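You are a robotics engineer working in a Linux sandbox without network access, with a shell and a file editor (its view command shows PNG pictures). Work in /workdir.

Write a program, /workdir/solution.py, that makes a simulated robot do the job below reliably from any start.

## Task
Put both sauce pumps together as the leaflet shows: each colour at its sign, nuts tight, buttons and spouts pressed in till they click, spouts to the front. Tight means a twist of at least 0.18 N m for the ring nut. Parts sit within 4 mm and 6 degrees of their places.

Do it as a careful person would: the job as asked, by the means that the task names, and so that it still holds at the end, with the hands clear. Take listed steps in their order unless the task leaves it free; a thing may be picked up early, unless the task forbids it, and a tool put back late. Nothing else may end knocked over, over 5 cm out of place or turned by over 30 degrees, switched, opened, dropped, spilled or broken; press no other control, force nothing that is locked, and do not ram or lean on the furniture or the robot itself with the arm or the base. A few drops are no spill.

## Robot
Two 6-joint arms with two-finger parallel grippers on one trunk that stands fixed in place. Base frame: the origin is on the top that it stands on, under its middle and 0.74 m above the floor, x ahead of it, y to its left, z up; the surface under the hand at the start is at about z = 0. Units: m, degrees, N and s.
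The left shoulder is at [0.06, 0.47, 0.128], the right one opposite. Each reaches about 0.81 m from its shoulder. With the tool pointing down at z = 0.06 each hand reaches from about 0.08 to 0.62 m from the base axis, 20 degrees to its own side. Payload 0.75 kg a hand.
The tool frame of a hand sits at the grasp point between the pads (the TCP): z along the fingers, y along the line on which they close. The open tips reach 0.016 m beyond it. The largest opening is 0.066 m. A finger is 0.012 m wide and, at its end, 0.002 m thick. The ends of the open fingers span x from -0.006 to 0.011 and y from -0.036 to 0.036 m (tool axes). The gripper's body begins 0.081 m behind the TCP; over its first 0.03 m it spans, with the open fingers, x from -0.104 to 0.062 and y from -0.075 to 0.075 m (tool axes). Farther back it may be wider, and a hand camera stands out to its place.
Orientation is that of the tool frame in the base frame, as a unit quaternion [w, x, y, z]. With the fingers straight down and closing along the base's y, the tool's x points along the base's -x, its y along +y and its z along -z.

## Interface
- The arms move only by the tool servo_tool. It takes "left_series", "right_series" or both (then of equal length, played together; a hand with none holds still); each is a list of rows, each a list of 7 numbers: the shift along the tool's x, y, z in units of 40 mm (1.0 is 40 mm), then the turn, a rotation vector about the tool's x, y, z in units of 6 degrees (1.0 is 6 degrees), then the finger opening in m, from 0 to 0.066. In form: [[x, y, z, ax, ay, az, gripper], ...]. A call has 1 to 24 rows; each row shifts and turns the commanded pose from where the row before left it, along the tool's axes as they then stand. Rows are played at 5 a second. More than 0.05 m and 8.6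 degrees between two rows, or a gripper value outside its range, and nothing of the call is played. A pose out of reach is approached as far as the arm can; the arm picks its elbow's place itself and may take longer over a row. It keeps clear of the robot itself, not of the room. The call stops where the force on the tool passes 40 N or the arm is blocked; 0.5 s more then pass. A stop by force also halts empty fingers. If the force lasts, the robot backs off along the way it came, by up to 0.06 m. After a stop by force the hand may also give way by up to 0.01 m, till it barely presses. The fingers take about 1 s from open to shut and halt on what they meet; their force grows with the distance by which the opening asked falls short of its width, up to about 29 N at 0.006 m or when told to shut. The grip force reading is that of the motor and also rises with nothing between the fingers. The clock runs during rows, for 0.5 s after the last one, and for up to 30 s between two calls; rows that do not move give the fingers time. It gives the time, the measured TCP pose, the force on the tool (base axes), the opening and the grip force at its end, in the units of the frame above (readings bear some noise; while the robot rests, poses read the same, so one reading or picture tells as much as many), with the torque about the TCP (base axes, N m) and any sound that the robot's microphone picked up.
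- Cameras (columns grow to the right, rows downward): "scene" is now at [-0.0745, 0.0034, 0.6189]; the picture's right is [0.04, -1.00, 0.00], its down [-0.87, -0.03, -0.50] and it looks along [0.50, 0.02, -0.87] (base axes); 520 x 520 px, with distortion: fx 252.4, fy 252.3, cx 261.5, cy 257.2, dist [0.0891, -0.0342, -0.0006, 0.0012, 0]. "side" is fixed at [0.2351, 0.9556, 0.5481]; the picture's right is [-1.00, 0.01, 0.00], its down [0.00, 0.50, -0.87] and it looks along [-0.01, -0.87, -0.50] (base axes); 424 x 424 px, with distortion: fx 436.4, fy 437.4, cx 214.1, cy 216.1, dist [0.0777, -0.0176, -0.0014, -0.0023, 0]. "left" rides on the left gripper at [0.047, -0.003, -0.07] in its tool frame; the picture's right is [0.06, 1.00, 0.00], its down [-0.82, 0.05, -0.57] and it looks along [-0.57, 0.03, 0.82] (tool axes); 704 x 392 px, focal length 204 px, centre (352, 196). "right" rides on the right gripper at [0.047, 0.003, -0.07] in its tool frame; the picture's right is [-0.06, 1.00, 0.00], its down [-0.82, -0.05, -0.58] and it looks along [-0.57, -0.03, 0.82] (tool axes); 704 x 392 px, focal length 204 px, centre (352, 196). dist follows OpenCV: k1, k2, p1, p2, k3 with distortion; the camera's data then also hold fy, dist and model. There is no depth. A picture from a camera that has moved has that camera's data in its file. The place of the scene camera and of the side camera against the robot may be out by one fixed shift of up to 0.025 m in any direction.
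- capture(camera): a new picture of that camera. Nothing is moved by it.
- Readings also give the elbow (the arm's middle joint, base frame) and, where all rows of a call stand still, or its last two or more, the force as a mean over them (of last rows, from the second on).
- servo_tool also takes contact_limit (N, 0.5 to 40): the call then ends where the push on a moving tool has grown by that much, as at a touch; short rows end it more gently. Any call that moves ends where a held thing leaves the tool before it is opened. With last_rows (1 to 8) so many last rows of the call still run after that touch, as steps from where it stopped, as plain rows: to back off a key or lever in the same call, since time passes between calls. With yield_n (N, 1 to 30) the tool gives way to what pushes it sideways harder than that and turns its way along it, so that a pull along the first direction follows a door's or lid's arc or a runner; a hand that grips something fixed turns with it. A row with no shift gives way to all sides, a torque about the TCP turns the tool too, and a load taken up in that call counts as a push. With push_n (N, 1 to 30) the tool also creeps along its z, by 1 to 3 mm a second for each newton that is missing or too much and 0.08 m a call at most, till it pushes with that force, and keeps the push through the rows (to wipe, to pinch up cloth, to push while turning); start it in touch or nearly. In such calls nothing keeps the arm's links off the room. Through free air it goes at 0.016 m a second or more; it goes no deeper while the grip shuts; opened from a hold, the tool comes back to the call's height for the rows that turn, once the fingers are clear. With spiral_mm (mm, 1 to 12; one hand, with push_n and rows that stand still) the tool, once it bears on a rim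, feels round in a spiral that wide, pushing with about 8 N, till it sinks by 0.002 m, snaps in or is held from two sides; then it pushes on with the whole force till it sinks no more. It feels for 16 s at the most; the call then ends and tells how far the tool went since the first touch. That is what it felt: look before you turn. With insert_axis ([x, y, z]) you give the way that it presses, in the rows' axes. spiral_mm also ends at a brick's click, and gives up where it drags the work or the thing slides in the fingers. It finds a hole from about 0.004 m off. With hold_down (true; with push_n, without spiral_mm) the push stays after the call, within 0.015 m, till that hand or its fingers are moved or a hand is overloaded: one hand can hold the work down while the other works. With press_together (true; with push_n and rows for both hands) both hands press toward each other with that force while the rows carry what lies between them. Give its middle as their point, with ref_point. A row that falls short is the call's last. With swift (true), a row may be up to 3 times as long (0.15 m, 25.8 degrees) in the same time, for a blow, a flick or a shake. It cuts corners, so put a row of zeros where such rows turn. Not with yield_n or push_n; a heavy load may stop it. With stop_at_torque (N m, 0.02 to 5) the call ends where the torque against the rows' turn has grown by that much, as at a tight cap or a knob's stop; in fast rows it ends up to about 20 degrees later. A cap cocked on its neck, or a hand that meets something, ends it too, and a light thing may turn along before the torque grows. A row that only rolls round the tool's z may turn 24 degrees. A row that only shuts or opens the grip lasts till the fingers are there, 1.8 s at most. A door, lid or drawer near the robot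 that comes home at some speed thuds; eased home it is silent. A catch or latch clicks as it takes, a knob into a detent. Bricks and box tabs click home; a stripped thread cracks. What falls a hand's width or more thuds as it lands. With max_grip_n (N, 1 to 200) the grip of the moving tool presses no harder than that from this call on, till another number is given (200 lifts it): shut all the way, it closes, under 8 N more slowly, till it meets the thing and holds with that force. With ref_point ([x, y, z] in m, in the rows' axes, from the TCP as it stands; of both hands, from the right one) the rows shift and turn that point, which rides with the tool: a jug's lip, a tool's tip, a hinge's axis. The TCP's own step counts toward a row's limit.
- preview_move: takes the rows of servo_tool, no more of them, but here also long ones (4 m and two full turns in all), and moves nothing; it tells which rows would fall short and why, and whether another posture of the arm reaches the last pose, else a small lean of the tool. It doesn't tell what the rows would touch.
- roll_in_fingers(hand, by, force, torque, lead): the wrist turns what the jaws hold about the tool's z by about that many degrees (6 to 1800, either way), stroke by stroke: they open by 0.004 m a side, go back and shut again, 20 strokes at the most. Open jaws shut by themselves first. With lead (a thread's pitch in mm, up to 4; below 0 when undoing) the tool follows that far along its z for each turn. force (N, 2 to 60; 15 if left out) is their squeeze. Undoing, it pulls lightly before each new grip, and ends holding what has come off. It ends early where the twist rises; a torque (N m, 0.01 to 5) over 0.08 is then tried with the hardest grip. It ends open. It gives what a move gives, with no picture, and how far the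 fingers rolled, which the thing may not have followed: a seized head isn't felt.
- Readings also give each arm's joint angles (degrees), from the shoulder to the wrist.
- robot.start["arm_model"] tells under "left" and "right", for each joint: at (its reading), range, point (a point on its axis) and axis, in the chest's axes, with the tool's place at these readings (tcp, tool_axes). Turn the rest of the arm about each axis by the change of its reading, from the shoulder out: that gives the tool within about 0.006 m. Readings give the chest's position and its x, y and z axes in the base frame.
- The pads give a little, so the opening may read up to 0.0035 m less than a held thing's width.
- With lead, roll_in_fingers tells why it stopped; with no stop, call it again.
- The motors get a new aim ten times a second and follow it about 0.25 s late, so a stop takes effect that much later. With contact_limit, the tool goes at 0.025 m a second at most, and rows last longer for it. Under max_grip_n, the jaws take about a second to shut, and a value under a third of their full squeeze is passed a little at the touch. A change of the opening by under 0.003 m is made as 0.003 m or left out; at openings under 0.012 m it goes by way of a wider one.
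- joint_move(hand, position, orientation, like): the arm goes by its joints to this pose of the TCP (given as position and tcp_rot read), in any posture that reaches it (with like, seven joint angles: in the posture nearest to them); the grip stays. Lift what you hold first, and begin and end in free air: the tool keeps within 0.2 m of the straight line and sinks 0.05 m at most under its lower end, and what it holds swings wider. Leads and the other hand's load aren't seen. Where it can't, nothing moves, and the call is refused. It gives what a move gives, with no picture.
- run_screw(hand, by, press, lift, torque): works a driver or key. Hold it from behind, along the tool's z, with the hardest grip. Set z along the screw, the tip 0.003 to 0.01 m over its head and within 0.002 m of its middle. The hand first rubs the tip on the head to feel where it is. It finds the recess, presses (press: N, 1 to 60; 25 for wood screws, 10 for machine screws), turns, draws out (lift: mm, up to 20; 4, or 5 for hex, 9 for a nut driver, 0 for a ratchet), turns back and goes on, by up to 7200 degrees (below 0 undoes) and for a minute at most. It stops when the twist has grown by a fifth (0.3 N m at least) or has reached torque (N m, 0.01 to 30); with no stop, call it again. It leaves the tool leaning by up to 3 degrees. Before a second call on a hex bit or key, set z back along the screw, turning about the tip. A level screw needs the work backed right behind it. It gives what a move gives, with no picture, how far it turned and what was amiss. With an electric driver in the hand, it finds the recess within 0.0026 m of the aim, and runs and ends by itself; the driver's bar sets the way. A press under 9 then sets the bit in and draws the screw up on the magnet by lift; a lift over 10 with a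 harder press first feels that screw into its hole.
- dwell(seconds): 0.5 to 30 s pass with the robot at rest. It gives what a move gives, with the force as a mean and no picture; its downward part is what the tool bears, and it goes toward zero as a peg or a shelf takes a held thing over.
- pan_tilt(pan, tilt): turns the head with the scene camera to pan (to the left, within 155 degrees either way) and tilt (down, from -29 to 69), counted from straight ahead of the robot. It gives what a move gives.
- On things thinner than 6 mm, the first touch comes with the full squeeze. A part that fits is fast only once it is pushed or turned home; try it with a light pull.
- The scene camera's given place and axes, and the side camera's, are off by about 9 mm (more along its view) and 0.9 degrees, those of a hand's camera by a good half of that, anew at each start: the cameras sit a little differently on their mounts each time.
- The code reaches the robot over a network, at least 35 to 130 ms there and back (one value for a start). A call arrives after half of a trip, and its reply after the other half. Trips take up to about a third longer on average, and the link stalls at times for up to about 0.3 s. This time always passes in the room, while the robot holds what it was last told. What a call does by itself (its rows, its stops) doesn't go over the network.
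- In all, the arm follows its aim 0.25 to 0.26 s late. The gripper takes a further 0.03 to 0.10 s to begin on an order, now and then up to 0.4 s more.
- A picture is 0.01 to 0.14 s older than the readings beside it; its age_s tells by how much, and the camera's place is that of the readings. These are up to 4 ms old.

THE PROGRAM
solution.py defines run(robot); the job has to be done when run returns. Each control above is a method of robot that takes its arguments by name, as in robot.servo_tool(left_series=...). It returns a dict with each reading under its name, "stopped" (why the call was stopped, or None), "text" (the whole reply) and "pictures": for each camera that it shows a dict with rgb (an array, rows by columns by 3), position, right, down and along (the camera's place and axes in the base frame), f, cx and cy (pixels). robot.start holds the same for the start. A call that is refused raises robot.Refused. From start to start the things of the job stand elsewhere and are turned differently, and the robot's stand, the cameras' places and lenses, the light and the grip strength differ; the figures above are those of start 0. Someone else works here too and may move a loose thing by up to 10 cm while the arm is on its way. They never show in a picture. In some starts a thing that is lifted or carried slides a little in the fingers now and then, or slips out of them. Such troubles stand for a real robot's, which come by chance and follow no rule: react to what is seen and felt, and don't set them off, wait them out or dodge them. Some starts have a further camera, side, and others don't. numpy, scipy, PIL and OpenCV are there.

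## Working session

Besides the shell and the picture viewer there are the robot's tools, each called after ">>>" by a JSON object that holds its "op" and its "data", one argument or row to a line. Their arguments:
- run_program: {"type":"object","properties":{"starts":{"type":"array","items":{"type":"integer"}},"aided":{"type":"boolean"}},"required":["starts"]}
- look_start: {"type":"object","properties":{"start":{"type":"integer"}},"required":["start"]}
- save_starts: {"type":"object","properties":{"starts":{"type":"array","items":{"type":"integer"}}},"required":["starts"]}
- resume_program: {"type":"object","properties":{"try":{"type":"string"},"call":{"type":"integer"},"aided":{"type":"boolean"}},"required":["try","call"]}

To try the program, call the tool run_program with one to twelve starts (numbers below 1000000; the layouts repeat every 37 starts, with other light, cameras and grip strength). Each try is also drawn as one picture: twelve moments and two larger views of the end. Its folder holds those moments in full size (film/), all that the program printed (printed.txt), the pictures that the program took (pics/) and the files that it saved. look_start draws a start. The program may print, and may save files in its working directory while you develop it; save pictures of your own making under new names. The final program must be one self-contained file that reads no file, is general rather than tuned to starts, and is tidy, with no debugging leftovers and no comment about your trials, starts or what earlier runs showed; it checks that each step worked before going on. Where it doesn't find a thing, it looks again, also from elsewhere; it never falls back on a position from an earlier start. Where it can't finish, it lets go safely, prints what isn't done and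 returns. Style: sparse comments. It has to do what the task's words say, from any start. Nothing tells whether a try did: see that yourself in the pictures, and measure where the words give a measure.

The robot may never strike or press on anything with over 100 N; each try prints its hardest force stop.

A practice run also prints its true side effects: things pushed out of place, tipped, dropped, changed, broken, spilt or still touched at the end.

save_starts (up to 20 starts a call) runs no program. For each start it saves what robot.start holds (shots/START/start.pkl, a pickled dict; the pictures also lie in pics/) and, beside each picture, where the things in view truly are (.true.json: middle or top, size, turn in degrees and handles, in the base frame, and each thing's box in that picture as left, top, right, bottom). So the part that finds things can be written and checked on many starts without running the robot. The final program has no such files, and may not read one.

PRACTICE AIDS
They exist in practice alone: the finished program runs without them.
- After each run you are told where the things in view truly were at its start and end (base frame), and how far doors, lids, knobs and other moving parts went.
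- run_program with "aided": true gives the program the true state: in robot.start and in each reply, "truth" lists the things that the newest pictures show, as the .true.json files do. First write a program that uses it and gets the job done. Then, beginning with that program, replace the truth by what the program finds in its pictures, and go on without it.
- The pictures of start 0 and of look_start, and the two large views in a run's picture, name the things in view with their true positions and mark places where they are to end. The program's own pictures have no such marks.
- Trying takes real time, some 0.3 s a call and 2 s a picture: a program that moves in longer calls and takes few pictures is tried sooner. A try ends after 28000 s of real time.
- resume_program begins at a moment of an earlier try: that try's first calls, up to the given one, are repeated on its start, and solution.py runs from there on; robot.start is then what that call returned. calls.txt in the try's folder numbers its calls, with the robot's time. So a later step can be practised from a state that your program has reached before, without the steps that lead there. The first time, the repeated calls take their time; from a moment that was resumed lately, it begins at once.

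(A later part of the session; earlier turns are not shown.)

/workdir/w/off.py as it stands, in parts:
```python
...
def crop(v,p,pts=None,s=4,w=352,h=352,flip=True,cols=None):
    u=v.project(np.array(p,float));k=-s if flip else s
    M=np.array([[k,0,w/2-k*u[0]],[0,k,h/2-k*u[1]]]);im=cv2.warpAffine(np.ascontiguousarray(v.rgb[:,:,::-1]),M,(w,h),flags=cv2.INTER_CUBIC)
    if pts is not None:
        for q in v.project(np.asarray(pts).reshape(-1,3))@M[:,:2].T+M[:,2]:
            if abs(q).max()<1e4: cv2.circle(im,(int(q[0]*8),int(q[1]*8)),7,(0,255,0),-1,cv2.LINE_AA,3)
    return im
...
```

>>> {"op": "run_program", "data": {
  "starts": [219,220,221,189,193,204,209],
  "aided": false
}}

```text
start 219: the program ran to its end; ended at 1172 s after 595 calls; force stops 0; side effects: none; picture: runs/051_start219/film.png
truly, at the start (base frame, m): sauce stand middle [0.297, 0.013, 0.071], turned -15.0 degrees; pump barrel middle [0.435, 0.282, 0.054], turned 59.0 degrees; valve ball middle [0.212, 0.226, 0.019], turned 122.0 degrees; pump spring middle [0.352, 0.326, 0.033], turned -106.0 degrees; red plunger middle [0.43, -0.295, 0.04], turned -22.0 degrees; pump barrel middle [0.28, -0.366, 0.054], turned 173.0 degrees; valve ball middle [0.206, -0.226, 0.008], turned -174.0 degrees; pump spring middle [0.348, -0.19, 0.033], turned -159.0 degrees; yellow plunger middle [0.327, 0.264, 0.04], turned -102.0 degrees; ring nut middle [0.294, 0.373, 0.022], turned -97.0 degrees; red pump button middle [0.284, 0.297, 0.022], turned -97.0 degrees; spout middle [0.367, 0.199, 0.044], turned -97.0 degrees; ring nut middle [0.283, -0.207, 0.022], turned -94.0 degrees; yellow pump button middle [0.277, -0.284, 0.022], turned -94.0 degrees; spout middle [0.366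, -0.376, 0.044], turned -94.0 degrees; grey parts tray middle [0.339, 0.292, 0.015], turned -97.0 degrees
truly, at the end (base frame, m): sauce stand middle [0.298, 0.013, 0.071], turned -15.0 degrees; pump barrel middle [0.243, 0.042, 0.107], turned -1.0 degrees; valve ball middle [0.243, 0.042, 0.073], turned -3.0 degrees; pump spring middle [0.242, 0.042, 0.096], turned -142.0 degrees; red plunger middle [0.243, 0.043, 0.153], turned 22.0 degrees; pump barrel middle [0.359, 0.013, 0.107], turned 88.0 degrees; yellow plunger middle [0.359, 0.013, 0.153], turned -117.0 degrees; ring nut middle [0.359, 0.012, 0.143], turned -68.0 degrees; red pump button middle [0.243, 0.043, 0.188], turned -127.0 degrees; spout middle [0.22, -0.046, 0.162], turned -14.0 degrees; ring nut middle [0.243, 0.043, 0.143], turned -104.0 degrees; yellow pump button middle [0.359, 0.013, 0.188], turned -70.0 degrees; spout middle [0.336, -0.077, 0.162], turned -14.0 degrees; grey parts tray middle [0.339, 0.292, 0.015], turned -97.0 degrees; purple parts tray middle [0.333, -0.285, 0.015], turned -94.0 degrees; sauce pump leaflet middle [0.612, 0.416, 0.133], turned -91.0 degrees
Both pumps are put together.

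start 220: the program ran to its end; ended at 1073 s after 581 calls; force stops 0; side effects: none; picture: runs/051_start220/film.png
truly, at the start (base frame, m): sauce stand middle [0.23, 0.001, 0.071], turned -27.0 degrees; pump barrel middle [0.365, 0.341, 0.054], turned 48.0 degrees; valve ball middle [0.49, 0.3, 0.008], turned -92.0 degrees; pump spring middle [0.296, 0.185, 0.033], turned -115.0 degrees; red plunger middle [0.342, -0.444, 0.032], turned 102.0 degrees; pump barrel middle [0.372, -0.224, 0.054], turned 133.0 degrees; valve ball middle [0.22, -0.402, 0.019], turned -133.0 degrees; pump spring middle [0.352, -0.319, 0.033], turned 62.0 degrees; yellow plunger middle [0.437, 0.237, 0.04], turned 145.0 degrees; ring nut middle [0.292, 0.35, 0.022], turned -91.0 degrees; red pump button middle [0.29, 0.273, 0.022], turned -91.0 degrees; spout middle [0.383, 0.186, 0.044], turned -91.0 degrees; ring nut middle [0.266, -0.228, 0.022], turned -85.0 degrees; yellow pump button middle [0.273, -0.304, 0.022], turned -85.0 degrees; spout middle [0.374, -0.382, 0.044], turned -85.0 degrees; purple parts tray middle [0.327, -0.297, 0.015], turned -85.0 degrees
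truly, at the end (base frame, m): sauce stand middle [0.23, 0.001, 0.071], turned -27.0 degrees; pump barrel middle [0.183, 0.041, 0.107], turned 5.0 degrees; valve ball middle [0.183, 0.041, 0.073], turned 168.0 degrees; pump spring middle [0.183, 0.041, 0.096], turned -172.0 degrees; red plunger middle [0.183, 0.041, 0.153], turned 127.0 degrees; pump barrel middle [0.29, -0.012, 0.107], turned 164.0 degrees; pump spring middle [0.29, -0.012, 0.096], turned 54.0 degrees; yellow plunger middle [0.291, -0.012, 0.153], turned 152.0 degrees; ring nut middle [0.183, 0.041, 0.143], turned -108.0 degrees; red pump button middle [0.183, 0.041, 0.188], turned -121.0 degrees; spout middle [0.142, -0.041, 0.162], turned -26.0 degrees; ring nut middle [0.291, -0.013, 0.143], turned -133.0 degrees; yellow pump button middle [0.291, -0.012, 0.188], turned 49.0 degrees; spout middle [0.249, -0.095, 0.162], turned -27.0 degrees; purple parts tray middle [0.327, -0.298, 0.015], turned -85.0 degrees; grey parts tray middle [0.345, 0.274, 0.015], turned -91.0 degrees
Both pumps are put together.

start 221: the program ran to its end; ended at 1266 s after 656 calls; force stops 0; side effects: none; picture: runs/051_start221/film.png
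truly, at the start (base frame, m): sauce stand middle [0.21, -0.02, 0.071], turned 8.0 degrees; pump barrel middle [0.371, 0.347, 0.054], turned 11.0 degrees; valve ball middle [0.449, 0.343, 0.016], turned -59.0 degrees; pump spring middle [0.387, 0.205, 0.033], turned 104.0 degrees; red plunger middle [0.342, -0.274, 0.04], turned 116.0 degrees; pump barrel middle [0.472, -0.175, 0.046], turned -56.0 degrees; valve ball middle [0.402, -0.561, 0.008], turned -49.0 degrees; pump spring middle [0.406, -0.242, 0.033], turned 95.0 degrees; yellow plunger middle [0.412, 0.266, 0.04], turned -174.0 degrees; ring nut middle [0.282, 0.34, 0.022], turned 114.0 degrees; red pump button middle [0.295, 0.265, 0.022], turned -60.0 degrees; spout middle [0.397, 0.167, 0.044], turned -90.0 degrees; ring nut middle [0.285, -0.235, 0.022], turned -90.0 degrees; yellow pump button middle [0.285, -0.312, 0.022], turned -90.0 degrees; spout middle [0.379, -0.398, 0.044], turned -90.0 degrees; grey parts tray middle [0.357, 0.255, 0.015], turned -90.0 degrees
truly, at the end (base frame, m): sauce stand middle [0.21, -0.02, 0.071], turned 8.0 degrees; pump barrel middle [0.268, 0.003, 0.107], turned -34.0 degrees; valve ball middle [0.268, 0.003, 0.073], turned -127.0 degrees; pump spring middle [0.268, 0.004, 0.096], turned 126.0 degrees; red plunger middle [0.149, -0.012, 0.153], turned 160.0 degrees; pump barrel middle [0.149, -0.013, 0.107], turned 2.0 degrees; pump spring middle [0.149, -0.012, 0.096], turned 118.0 degrees; yellow plunger middle [0.267, 0.003, 0.153], turned 148.0 degrees; ring nut middle [0.268, 0.003, 0.143], turned 126.0 degrees; red pump button middle [0.149, -0.012, 0.188], turned -90.0 degrees; spout middle [0.161, -0.104, 0.162], turned 7.0 degrees; ring nut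 middle [0.149, -0.013, 0.143], turned -108.0 degrees; yellow pump button middle [0.267, 0.003, 0.188], turned -62.0 degrees; spout middle [0.279, -0.089, 0.162], turned 5.0 degrees; purple parts tray middle [0.34, -0.31, 0.015], turned -90.0 degrees; grey parts tray middle [0.357, 0.255, 0.015], turned -90.0 degrees
Trying again: the spout has left the fingers
Both pumps are put together.

start 189: the program ran to its end; ended at 1078 s after 572 calls; force stops 0; side effects: none; picture: runs/051_start189/film.png
truly, at the start (base frame, m): sauce stand middle [0.291, 0.029, 0.071], turned 87.0 degrees; pump barrel middle [0.369, 0.393, 0.054], turned 178.0 degrees; valve ball middle [0.246, 0.201, 0.016], turned -80.0 degrees; pump spring middle [0.35, 0.294, 0.033], turned -60.0 degrees; red plunger middle [0.364, -0.44, 0.01], turned 8.0 degrees; pump barrel middle [0.426, -0.216, 0.054], turned -137.0 degrees; valve ball middle [0.253, -0.506, 0.008], turned -133.0 degrees; pump spring middle [0.343, -0.2, 0.033], turned -78.0 degrees; yellow plunger middle [0.426, 0.308, 0.04], turned 35.0 degrees; ring nut middle [0.285, 0.385, 0.022], turned -90.0 degrees; red pump button middle [0.285, 0.308, 0.022], turned -90.0 degrees; spout middle [0.379, 0.222, 0.044], turned -90.0 degrees; ring nut middle [0.269, -0.176, 0.022], turned -87.0 degrees; yellow pump button middle [0.273, -0.252, 0.022], turned -87.0 degrees; spout middle [0.373, -0.333, 0.044], turned -87.0 degrees; grey parts tray middle [0.34, 0.31, 0.015], turned -90.0 degrees
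truly, at the end (base frame, m): sauce stand middle [0.291, 0.029, 0.071], turned 87.0 degrees; pump barrel middle [0.28, 0.09, 0.107], turned 149.0 degrees; pump spring middle [0.28, 0.089, 0.096], turned -76.0 degrees; red plunger middle [0.273, -0.03, 0.153], turned -156.0 degrees; pump barrel middle [0.273, -0.03, 0.107], turned -166.0 degrees; pump spring middle [0.273, -0.031, 0.096], turned -76.0 degrees; yellow plunger middle [0.28, 0.09, 0.153], turned -4.0 degrees; ring nut middle [0.28, 0.09, 0.143], turned 155.0 degrees; red pump button middle [0.273, -0.03, 0.188], turned -112.0 degrees; spout middle [0.372, 0.085, 0.162], turned 87.0 degrees; ring nut middle [0.273, -0.03, 0.143], turned 9.0 degrees; yellow pump button middle [0.28, 0.09, 0.188], turned -28.0 degrees; spout middle [0.365, -0.035, 0.162], turned 87.0 degrees; grey parts tray middle [0.34, 0.31, 0.015], turned -90.0 degrees; purple parts tray middle [0.328, -0.247, 0.015], turned -87.0 degrees; sauce pump leaflet middle [0.613, 0.417, 0.133], turned -89.0 degrees
Both pumps are put together.

start 193: the program ran to its end; ended at 1176 s after 617 calls; force stops 0; side effects: none; picture: runs/051_start193/film.png
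truly, at the start (base frame, m): sauce stand middle [0.348, -0.134, 0.071], turned -74.0 degrees; pump barrel middle [0.369, 0.274, 0.054], turned 50.0 degrees; valve ball middle [0.249, -0.023, 0.008], turned 171.0 degrees; pump spring middle [0.349, 0.128, 0.033], turned -69.0 degrees; red plunger middle [0.342, -0.544, 0.032], turned 69.0 degrees; pump barrel middle [0.349, -0.343, 0.054], turned 176.0 degrees; valve ball middle [0.205, -0.28, 0.008], turned -140.0 degrees; pump spring middle [0.354, -0.424, 0.033], turned 119.0 degrees; yellow plunger middle [0.345, 0.218, 0.04], turned -147.0 degrees; ring nut middle [0.29, 0.256, 0.022], turned -93.0 degrees; red pump button middle [0.286, 0.179, 0.022], turned -93.0 degrees; spout middle [0.375, 0.088, 0.044], turned -93.0 degrees; ring nut middle [0.285, -0.335, 0.022], turned -90.0 degrees; yellow pump button middle [0.282, -0.4, 0.022], turned -177.0 degrees; spout middle [0.379, -0.498, 0.044], turned -90.0 degrees; purple parts tray middle [0.34, -0.41, 0.015], turned -90.0 degrees
truly, at the end (base frame, m): sauce stand middle [0.348, -0.134, 0.071], turned -74.0 degrees; pump barrel middle [0.346, -0.072, 0.107], turned 36.0 degrees; valve ball middle [0.38, -0.187, 0.073], turned 30.0 degrees; pump spring middle [0.346, -0.072, 0.096], turned -45.0 degrees; red plunger middle [0.346, -0.072, 0.153], turned -140.0 degrees; pump barrel middle [0.38, -0.187, 0.107], turned -157.0 degrees; valve ball middle [0.346, -0.072, 0.073], turned 91.0 degrees; pump spring middle [0.38, -0.187, 0.096], turned 155.0 degrees; yellow plunger middle [0.379, -0.187, 0.153], turned 138.0 degrees; ring nut middle [0.346, -0.072, 0.143], turned -74.0 degrees; red pump button middle [0.346, -0.072, 0.188], turned -48.0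 degrees; spout middle [0.258, -0.097, 0.162], turned -74.0 degrees; ring nut middle [0.379, -0.187, 0.143], turned 10.0 degrees; yellow pump button middle [0.379, -0.187, 0.188], turned -162.0 degrees; spout middle [0.291, -0.213, 0.162], turned -73.0 degrees; purple parts tray middle [0.34, -0.41, 0.015], turned -90.0 degrees
Both pumps are put together.

start 204: the program ran to its end; ended at 1332 s after 696 calls; force stops 0; side effects: none; picture: runs/051_start204/film.png
truly, at the start (base frame, m): sauce stand middle [0.228, 0.105, 0.071], turned 22.0 degrees; pump barrel middle [0.358, 0.498, 0.046], turned -144.0 degrees; valve ball middle [0.233, 0.321, 0.016], turned 71.0 degrees; pump spring middle [0.443, 0.377, 0.033], turned 163.0 degrees; red plunger middle [0.535, -0.343, 0.01], turned -109.0 degrees; pump barrel middle [0.352, -0.128, 0.054], turned 166.0 degrees; valve ball middle [0.237, -0.345, 0.008], turned 115.0 degrees; pump spring middle [0.346, -0.216, 0.033], turned 97.0 degrees; yellow plunger middle [0.297, 0.27, 0.04], turned -56.0 degrees; ring nut middle [0.285, 0.435, 0.022], turned -90.0 degrees; red pump button middle [0.285, 0.358, 0.022], turned -90.0 degrees; spout middle [0.379, 0.272, 0.044], turned -90.0 degrees; ring nut middle [0.283, -0.125, 0.022], turned -91.0 degrees; yellow pump button middle [0.281, -0.202, 0.022], turned -91.0 degrees; spout middle [0.374, -0.289, 0.044], turned -91.0 degrees; grey parts tray middle [0.34, 0.36, 0.015], turned -90.0 degrees
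truly, at the end (base frame, m): sauce stand middle [0.228, 0.105, 0.071], turned 22.0 degrees; pump barrel middle [0.278, 0.141, 0.107], turned 141.0 degrees; valve ball middle [0.278, 0.141, 0.073], turned 154.0 degrees; pump spring middle [0.278, 0.141, 0.096], turned 129.0 degrees; red plunger middle [0.167, 0.097, 0.153], turned 44.0 degrees; pump barrel middle [0.168, 0.096, 0.107], turned -172.0 degrees; valve ball middle [0.168, 0.096, 0.073], turned 128.0 degrees; pump spring middle [0.168, 0.096, 0.096], turned 98.0 degrees; yellow plunger middle [0.279, 0.141, 0.153], turned -49.0 degrees; ring nut middle [0.279, 0.142, 0.143], turned -86.0 degrees; red pump button middle [0.167, 0.097, 0.188], turned -127.0 degrees; spout middle [0.313, 0.056, 0.162], turned 22.0 degrees; ring nut middle [0.167, 0.097, 0.143], turned -93.0 degrees; yellow pump button middle [0.279, 0.141, 0.188], turned -9.0 degrees; spout middle [0.201, 0.011, 0.162], turned 22.0 degrees; grey parts tray middle [0.34, 0.36, 0.015], turned -90.0 degrees
Trying again: the nut is not where it was
Both pumps are put together.

start 209: the program ran to its end; ended at 1104 s after 577 calls; force stops 0; side effects: none; picture: runs/051_start209/film.png
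truly, at the start (base frame, m): sauce stand middle [0.297, -0.027, 0.071], turned 92.0 degrees; pump barrel middle [0.371, 0.369, 0.054], turned 136.0 degrees; valve ball middle [0.363, 0.285, 0.016], turned 1.0 degrees; pump spring middle [0.207, 0.387, 0.025], turned 121.0 degrees; red plunger middle [0.375, -0.271, 0.04], turned -10.0 degrees; pump barrel middle [0.363, -0.342, 0.054], turned -85.0 degrees; valve ball middle [0.441, -0.42, 0.016], turned -11.0 degrees; pump spring middle [0.298, -0.369, 0.033], turned 131.0 degrees; yellow plunger middle [0.445, 0.302, 0.04], turned 12.0 degrees; ring nut middle [0.271, 0.388, 0.022], turned 0.0 degrees; red pump button middle [0.287, 0.302, 0.022], turned -90.0 degrees; spout middle [0.381, 0.216, 0.044], turned -90.0 degrees; ring nut middle [0.286, -0.242, 0.022], turned -127.0 degrees; yellow pump button middle [0.293, -0.314, 0.022], turned -97.0 degrees; spout middle [0.375, -0.411, 0.044], turned -97.0 degrees; grey parts tray middle [0.342, 0.304, 0.015], turned -90.0 degrees
truly, at the end (base frame, m): sauce stand middle [0.297, -0.027, 0.071], turned 92.0 degrees; pump barrel middle [0.28, 0.032, 0.107], turned 17.0 degrees; valve ball middle [0.28, 0.032, 0.073], turned 17.0 degrees; pump spring middle [0.281, 0.031, 0.096], turned 151.0 degrees; red plunger middle [0.283, -0.088, 0.153], turned 3.0 degrees; pump barrel middle [0.283, -0.088, 0.107], turned -78.0 degrees; pump spring middle [0.283, -0.088, 0.096], turned 78.0 degrees; yellow plunger middle [0.28, 0.032, 0.153], turned -16.0 degrees; ring nut middle [0.28, 0.032, 0.143], turned -106.0 degrees; red pump button middle [0.283, -0.088, 0.188], turned -53.0 degrees; spout middle [0.372, 0.035, 0.162], turned 92.0 degrees; ring nut middle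 [0.284, -0.088, 0.143], turned -40.0 degrees; yellow pump button middle [0.28, 0.032, 0.188], turned -126.0 degrees; spout middle [0.376, -0.085, 0.162], turned 91.0 degrees; purple parts tray middle [0.347, -0.319, 0.015], turned -97.0 degrees; grey parts tray middle [0.343, 0.303, 0.015], turned -90.0 degrees
Both pumps are put together.
```

```bash
cd /workdir && cmp solution.py w/final_c.py && echo same && wc -l solution.py && python3 -m py_compile solution.py && echo compiled && ls -t | head -20
```

```text
same
2095 solution.py
compiled
__pycache__
runs
solution.py
w
src
shots
pics
start0
```

```bash
cd /workdir && grep -n "open(\|pickle\|truth\|imwrite\|np.save\|np.load\|\.save(" solution.py; echo ---; grep -n "#" solution.py | head -80
```

```text
---
30:# ---------------------------------------------------------------- geometry
76:# ---------------------------------------------------------------- kinematics
114:# ---------------------------------------------------------------- pictures and calibration
118:# Corners of a finger's two sections: x, distance outward from the pad, z.
289:# ---------------------------------------------------------------- shapes (given in mm)
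440:# A stance is the direction in a part that points down, and how far the part is off the floor.
525:# ---------------------------------------------------------------- finding things
530:# How far a fit may shift and turn a part: leaning; on the table, seen from afar and from close by; in the fingers.
830:# ---------------------------------------------------------------- the room
962:        # A squat part looks much the same in all its stances, so it is not taken to be upright before the others are tried.
980:# ---------------------------------------------------------------- arms
1280:# x, y, z of the TCP, then yaw, pitch and lean of the left hand; the right one mirrors them.
1296:# ---------------------------------------------------------------- planning
1298:# Height on the part at which the pads take it, and its width there.
1468:# ---------------------------------------------------------------- the job
1473:# Heights of a part's origin over the stand's plate: as it comes in, as it is let go, and at home.
1477:# How far beyond a part that stands still the hand may aim, to make it click.
1482:# Places to try at a seat; x is along the camera's line of sight.
1494:    # ------------------------------------------------------------ looking
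1628:    # ------------------------------------------------------------ moving
1813:            # A finger is under the bend.
1901:    # ------------------------------------------------------------ deciding
2034:            # A part that is nowhere else may be in its seat.
```

```bash
cd /workdir && ls runs | tail -30; d=$(ls -d runs/049_* | head -1); ls $d; ls $d/film | tail -5; for d in runs/049_* runs/051_*; do [ -d $d ] && { echo "== $d"; cat $d/printed.txt | tail -8; }; done
```

```text
045_start127
045_start128
045_start129
045_start130
045_start131
045_start136
046_start136
047_start136
048_start104
048_start136
048_start150
048_start155
048_start160
048_start165
048_start48
049_start210
049_start211
049_start212
049_start214
049_start216
049_start217
049_start218
050_start216
051_start189
051_start193
051_start204
051_start209
051_start219
051_start220
051_start221
calls.txt
film
film.png
pics
printed.txt
solution.py
07_676s.png
08_883s.png
09_1039s.png
10_1219s.png
11_1372s.png
== runs/049_start210
Trying again: the nut is not where it was
Both pumps are put together.
== runs/049_start211
Trying again: the yellow button is not where it was
Both pumps are put together.
== runs/049_start212
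Trying again: the spring is not where it was
Both pumps are put together.
== runs/049_start214
Both pumps are put together.
== runs/049_start216
Trying again: the arm was stopped on its way
Trying again: the barrel is not where it was
Both pumps are put together.
== runs/049_start217
Both pumps are put together.
== runs/049_start218
Trying again: the spring is not where it was
Trying again: the nut is not where it was
Both pumps are put together.
== runs/051_start189
Both pumps are put together.
== runs/051_start193
Both pumps are put together.
== runs/051_start204
Trying again: the nut is not where it was
Both pumps are put together.
== runs/051_start209
Both pumps are put together.
== runs/051_start219
Both pumps are put together.
== runs/051_start220
Both pumps are put together.
== runs/051_start221
Trying again: the spout has left the fingers
Both pumps are put together.
```

```bash
cd /workdir && for d in runs/049_* runs/051_*; do cmp -s $d/solution.py solution.py && echo -n "same " || echo -n "DIFF "; done; echo; python3 - <<'E'
from PIL import Image, ImageDraw
import glob
ds=sorted(glob.glob('runs/049_*'))+sorted(glob.glob('runs/051_*'))
im=Image.open(ds[0]+'/film.png'); print(im.size)
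import os
print([ (f, Image.open(f).size) for f in sorted(glob.glob(ds[0]+'/film/*'))][-3:])
E
```

```text
same same same same same same same same same same same same same same 
(1280, 1000)
[('runs/049_start210/film/09_1039s.png', (640, 400)), ('runs/049_start210/film/10_1219s.png', (640, 400)), ('runs/049_start210/film/11_1372s.png', (640, 400))]
```

View /workdir/runs/051_start221/film.png

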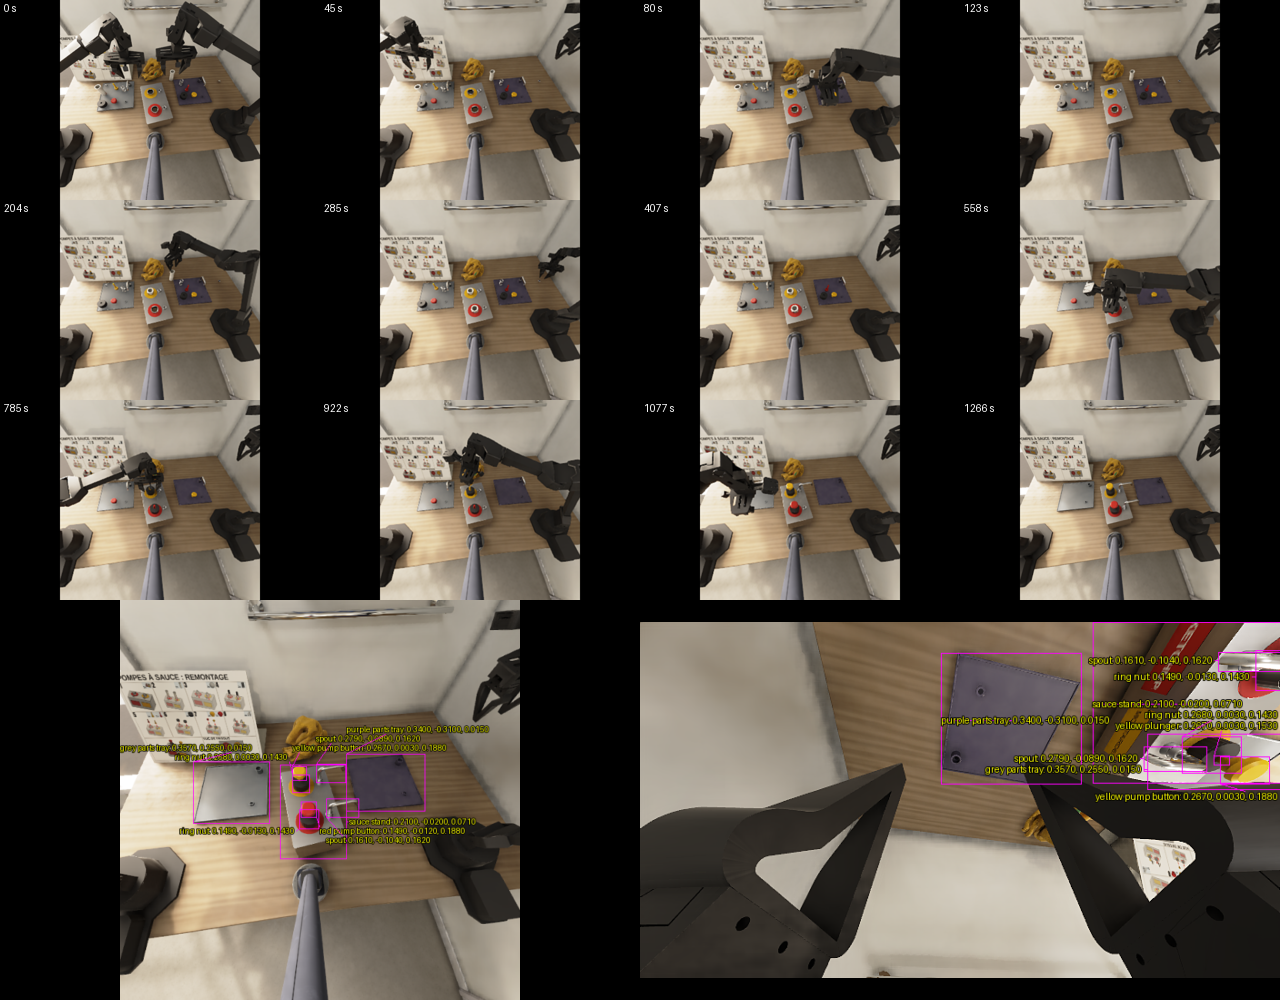

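```bash
cd /workdir && python3 - <<'E'
from PIL import Image, ImageDraw
import glob
ds=sorted(glob.glob('runs/049_*'))+sorted(glob.glob('runs/051_*'))
W,H=380,330
M=Image.new('RGB',(W*4,H*4))
for i,d in enumerate(ds):
    f=sorted(glob.glob(d+'/film/*'))[-1]
    im=Image.open(f).convert('RGB').crop((195,70,435,278)).resize((W,H),Image.LANCZOS)
    ImageDraw.Draw(im).text((4,4),d[5:],fill=(255,0,0))
    M.paste(im,((i%4)*W,(i//4)*H))
M.save('w/ends_final.png')
E
```

```text
(no output)
```

View /workdir/w/ends_final.png

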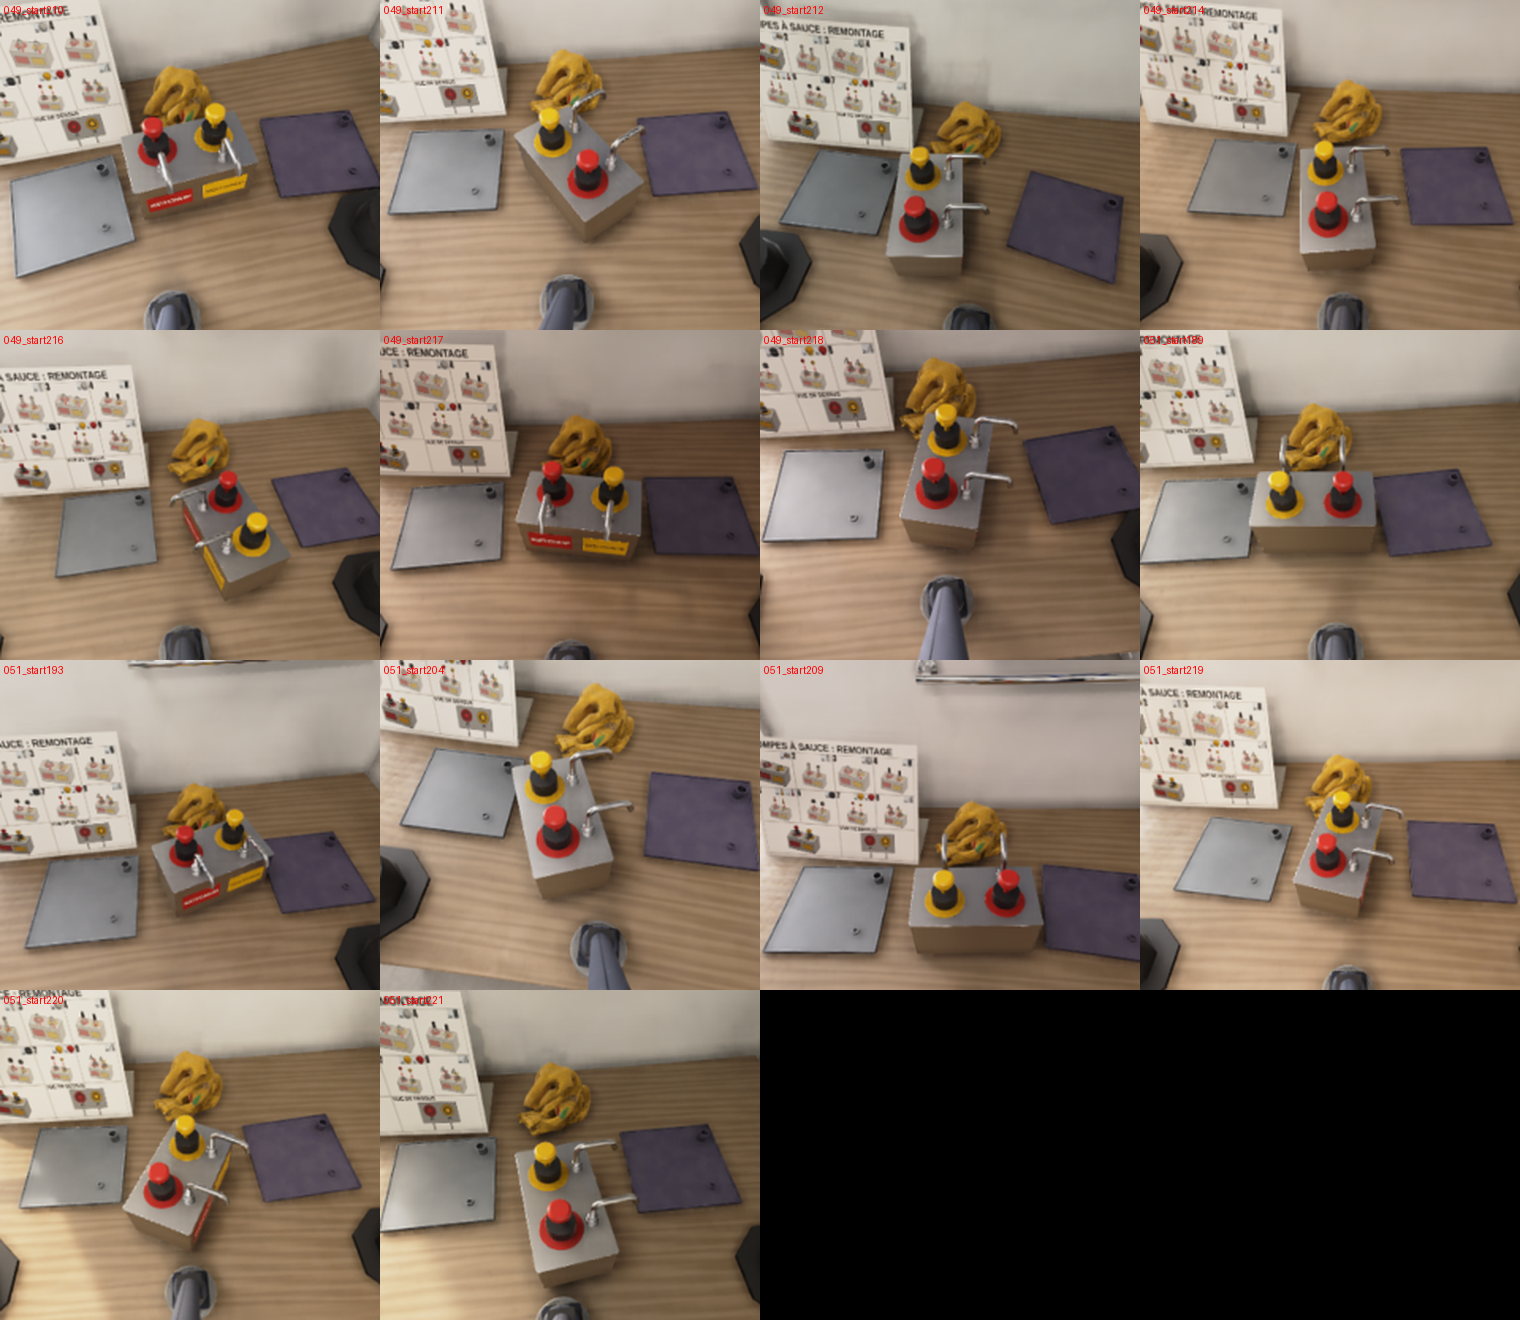

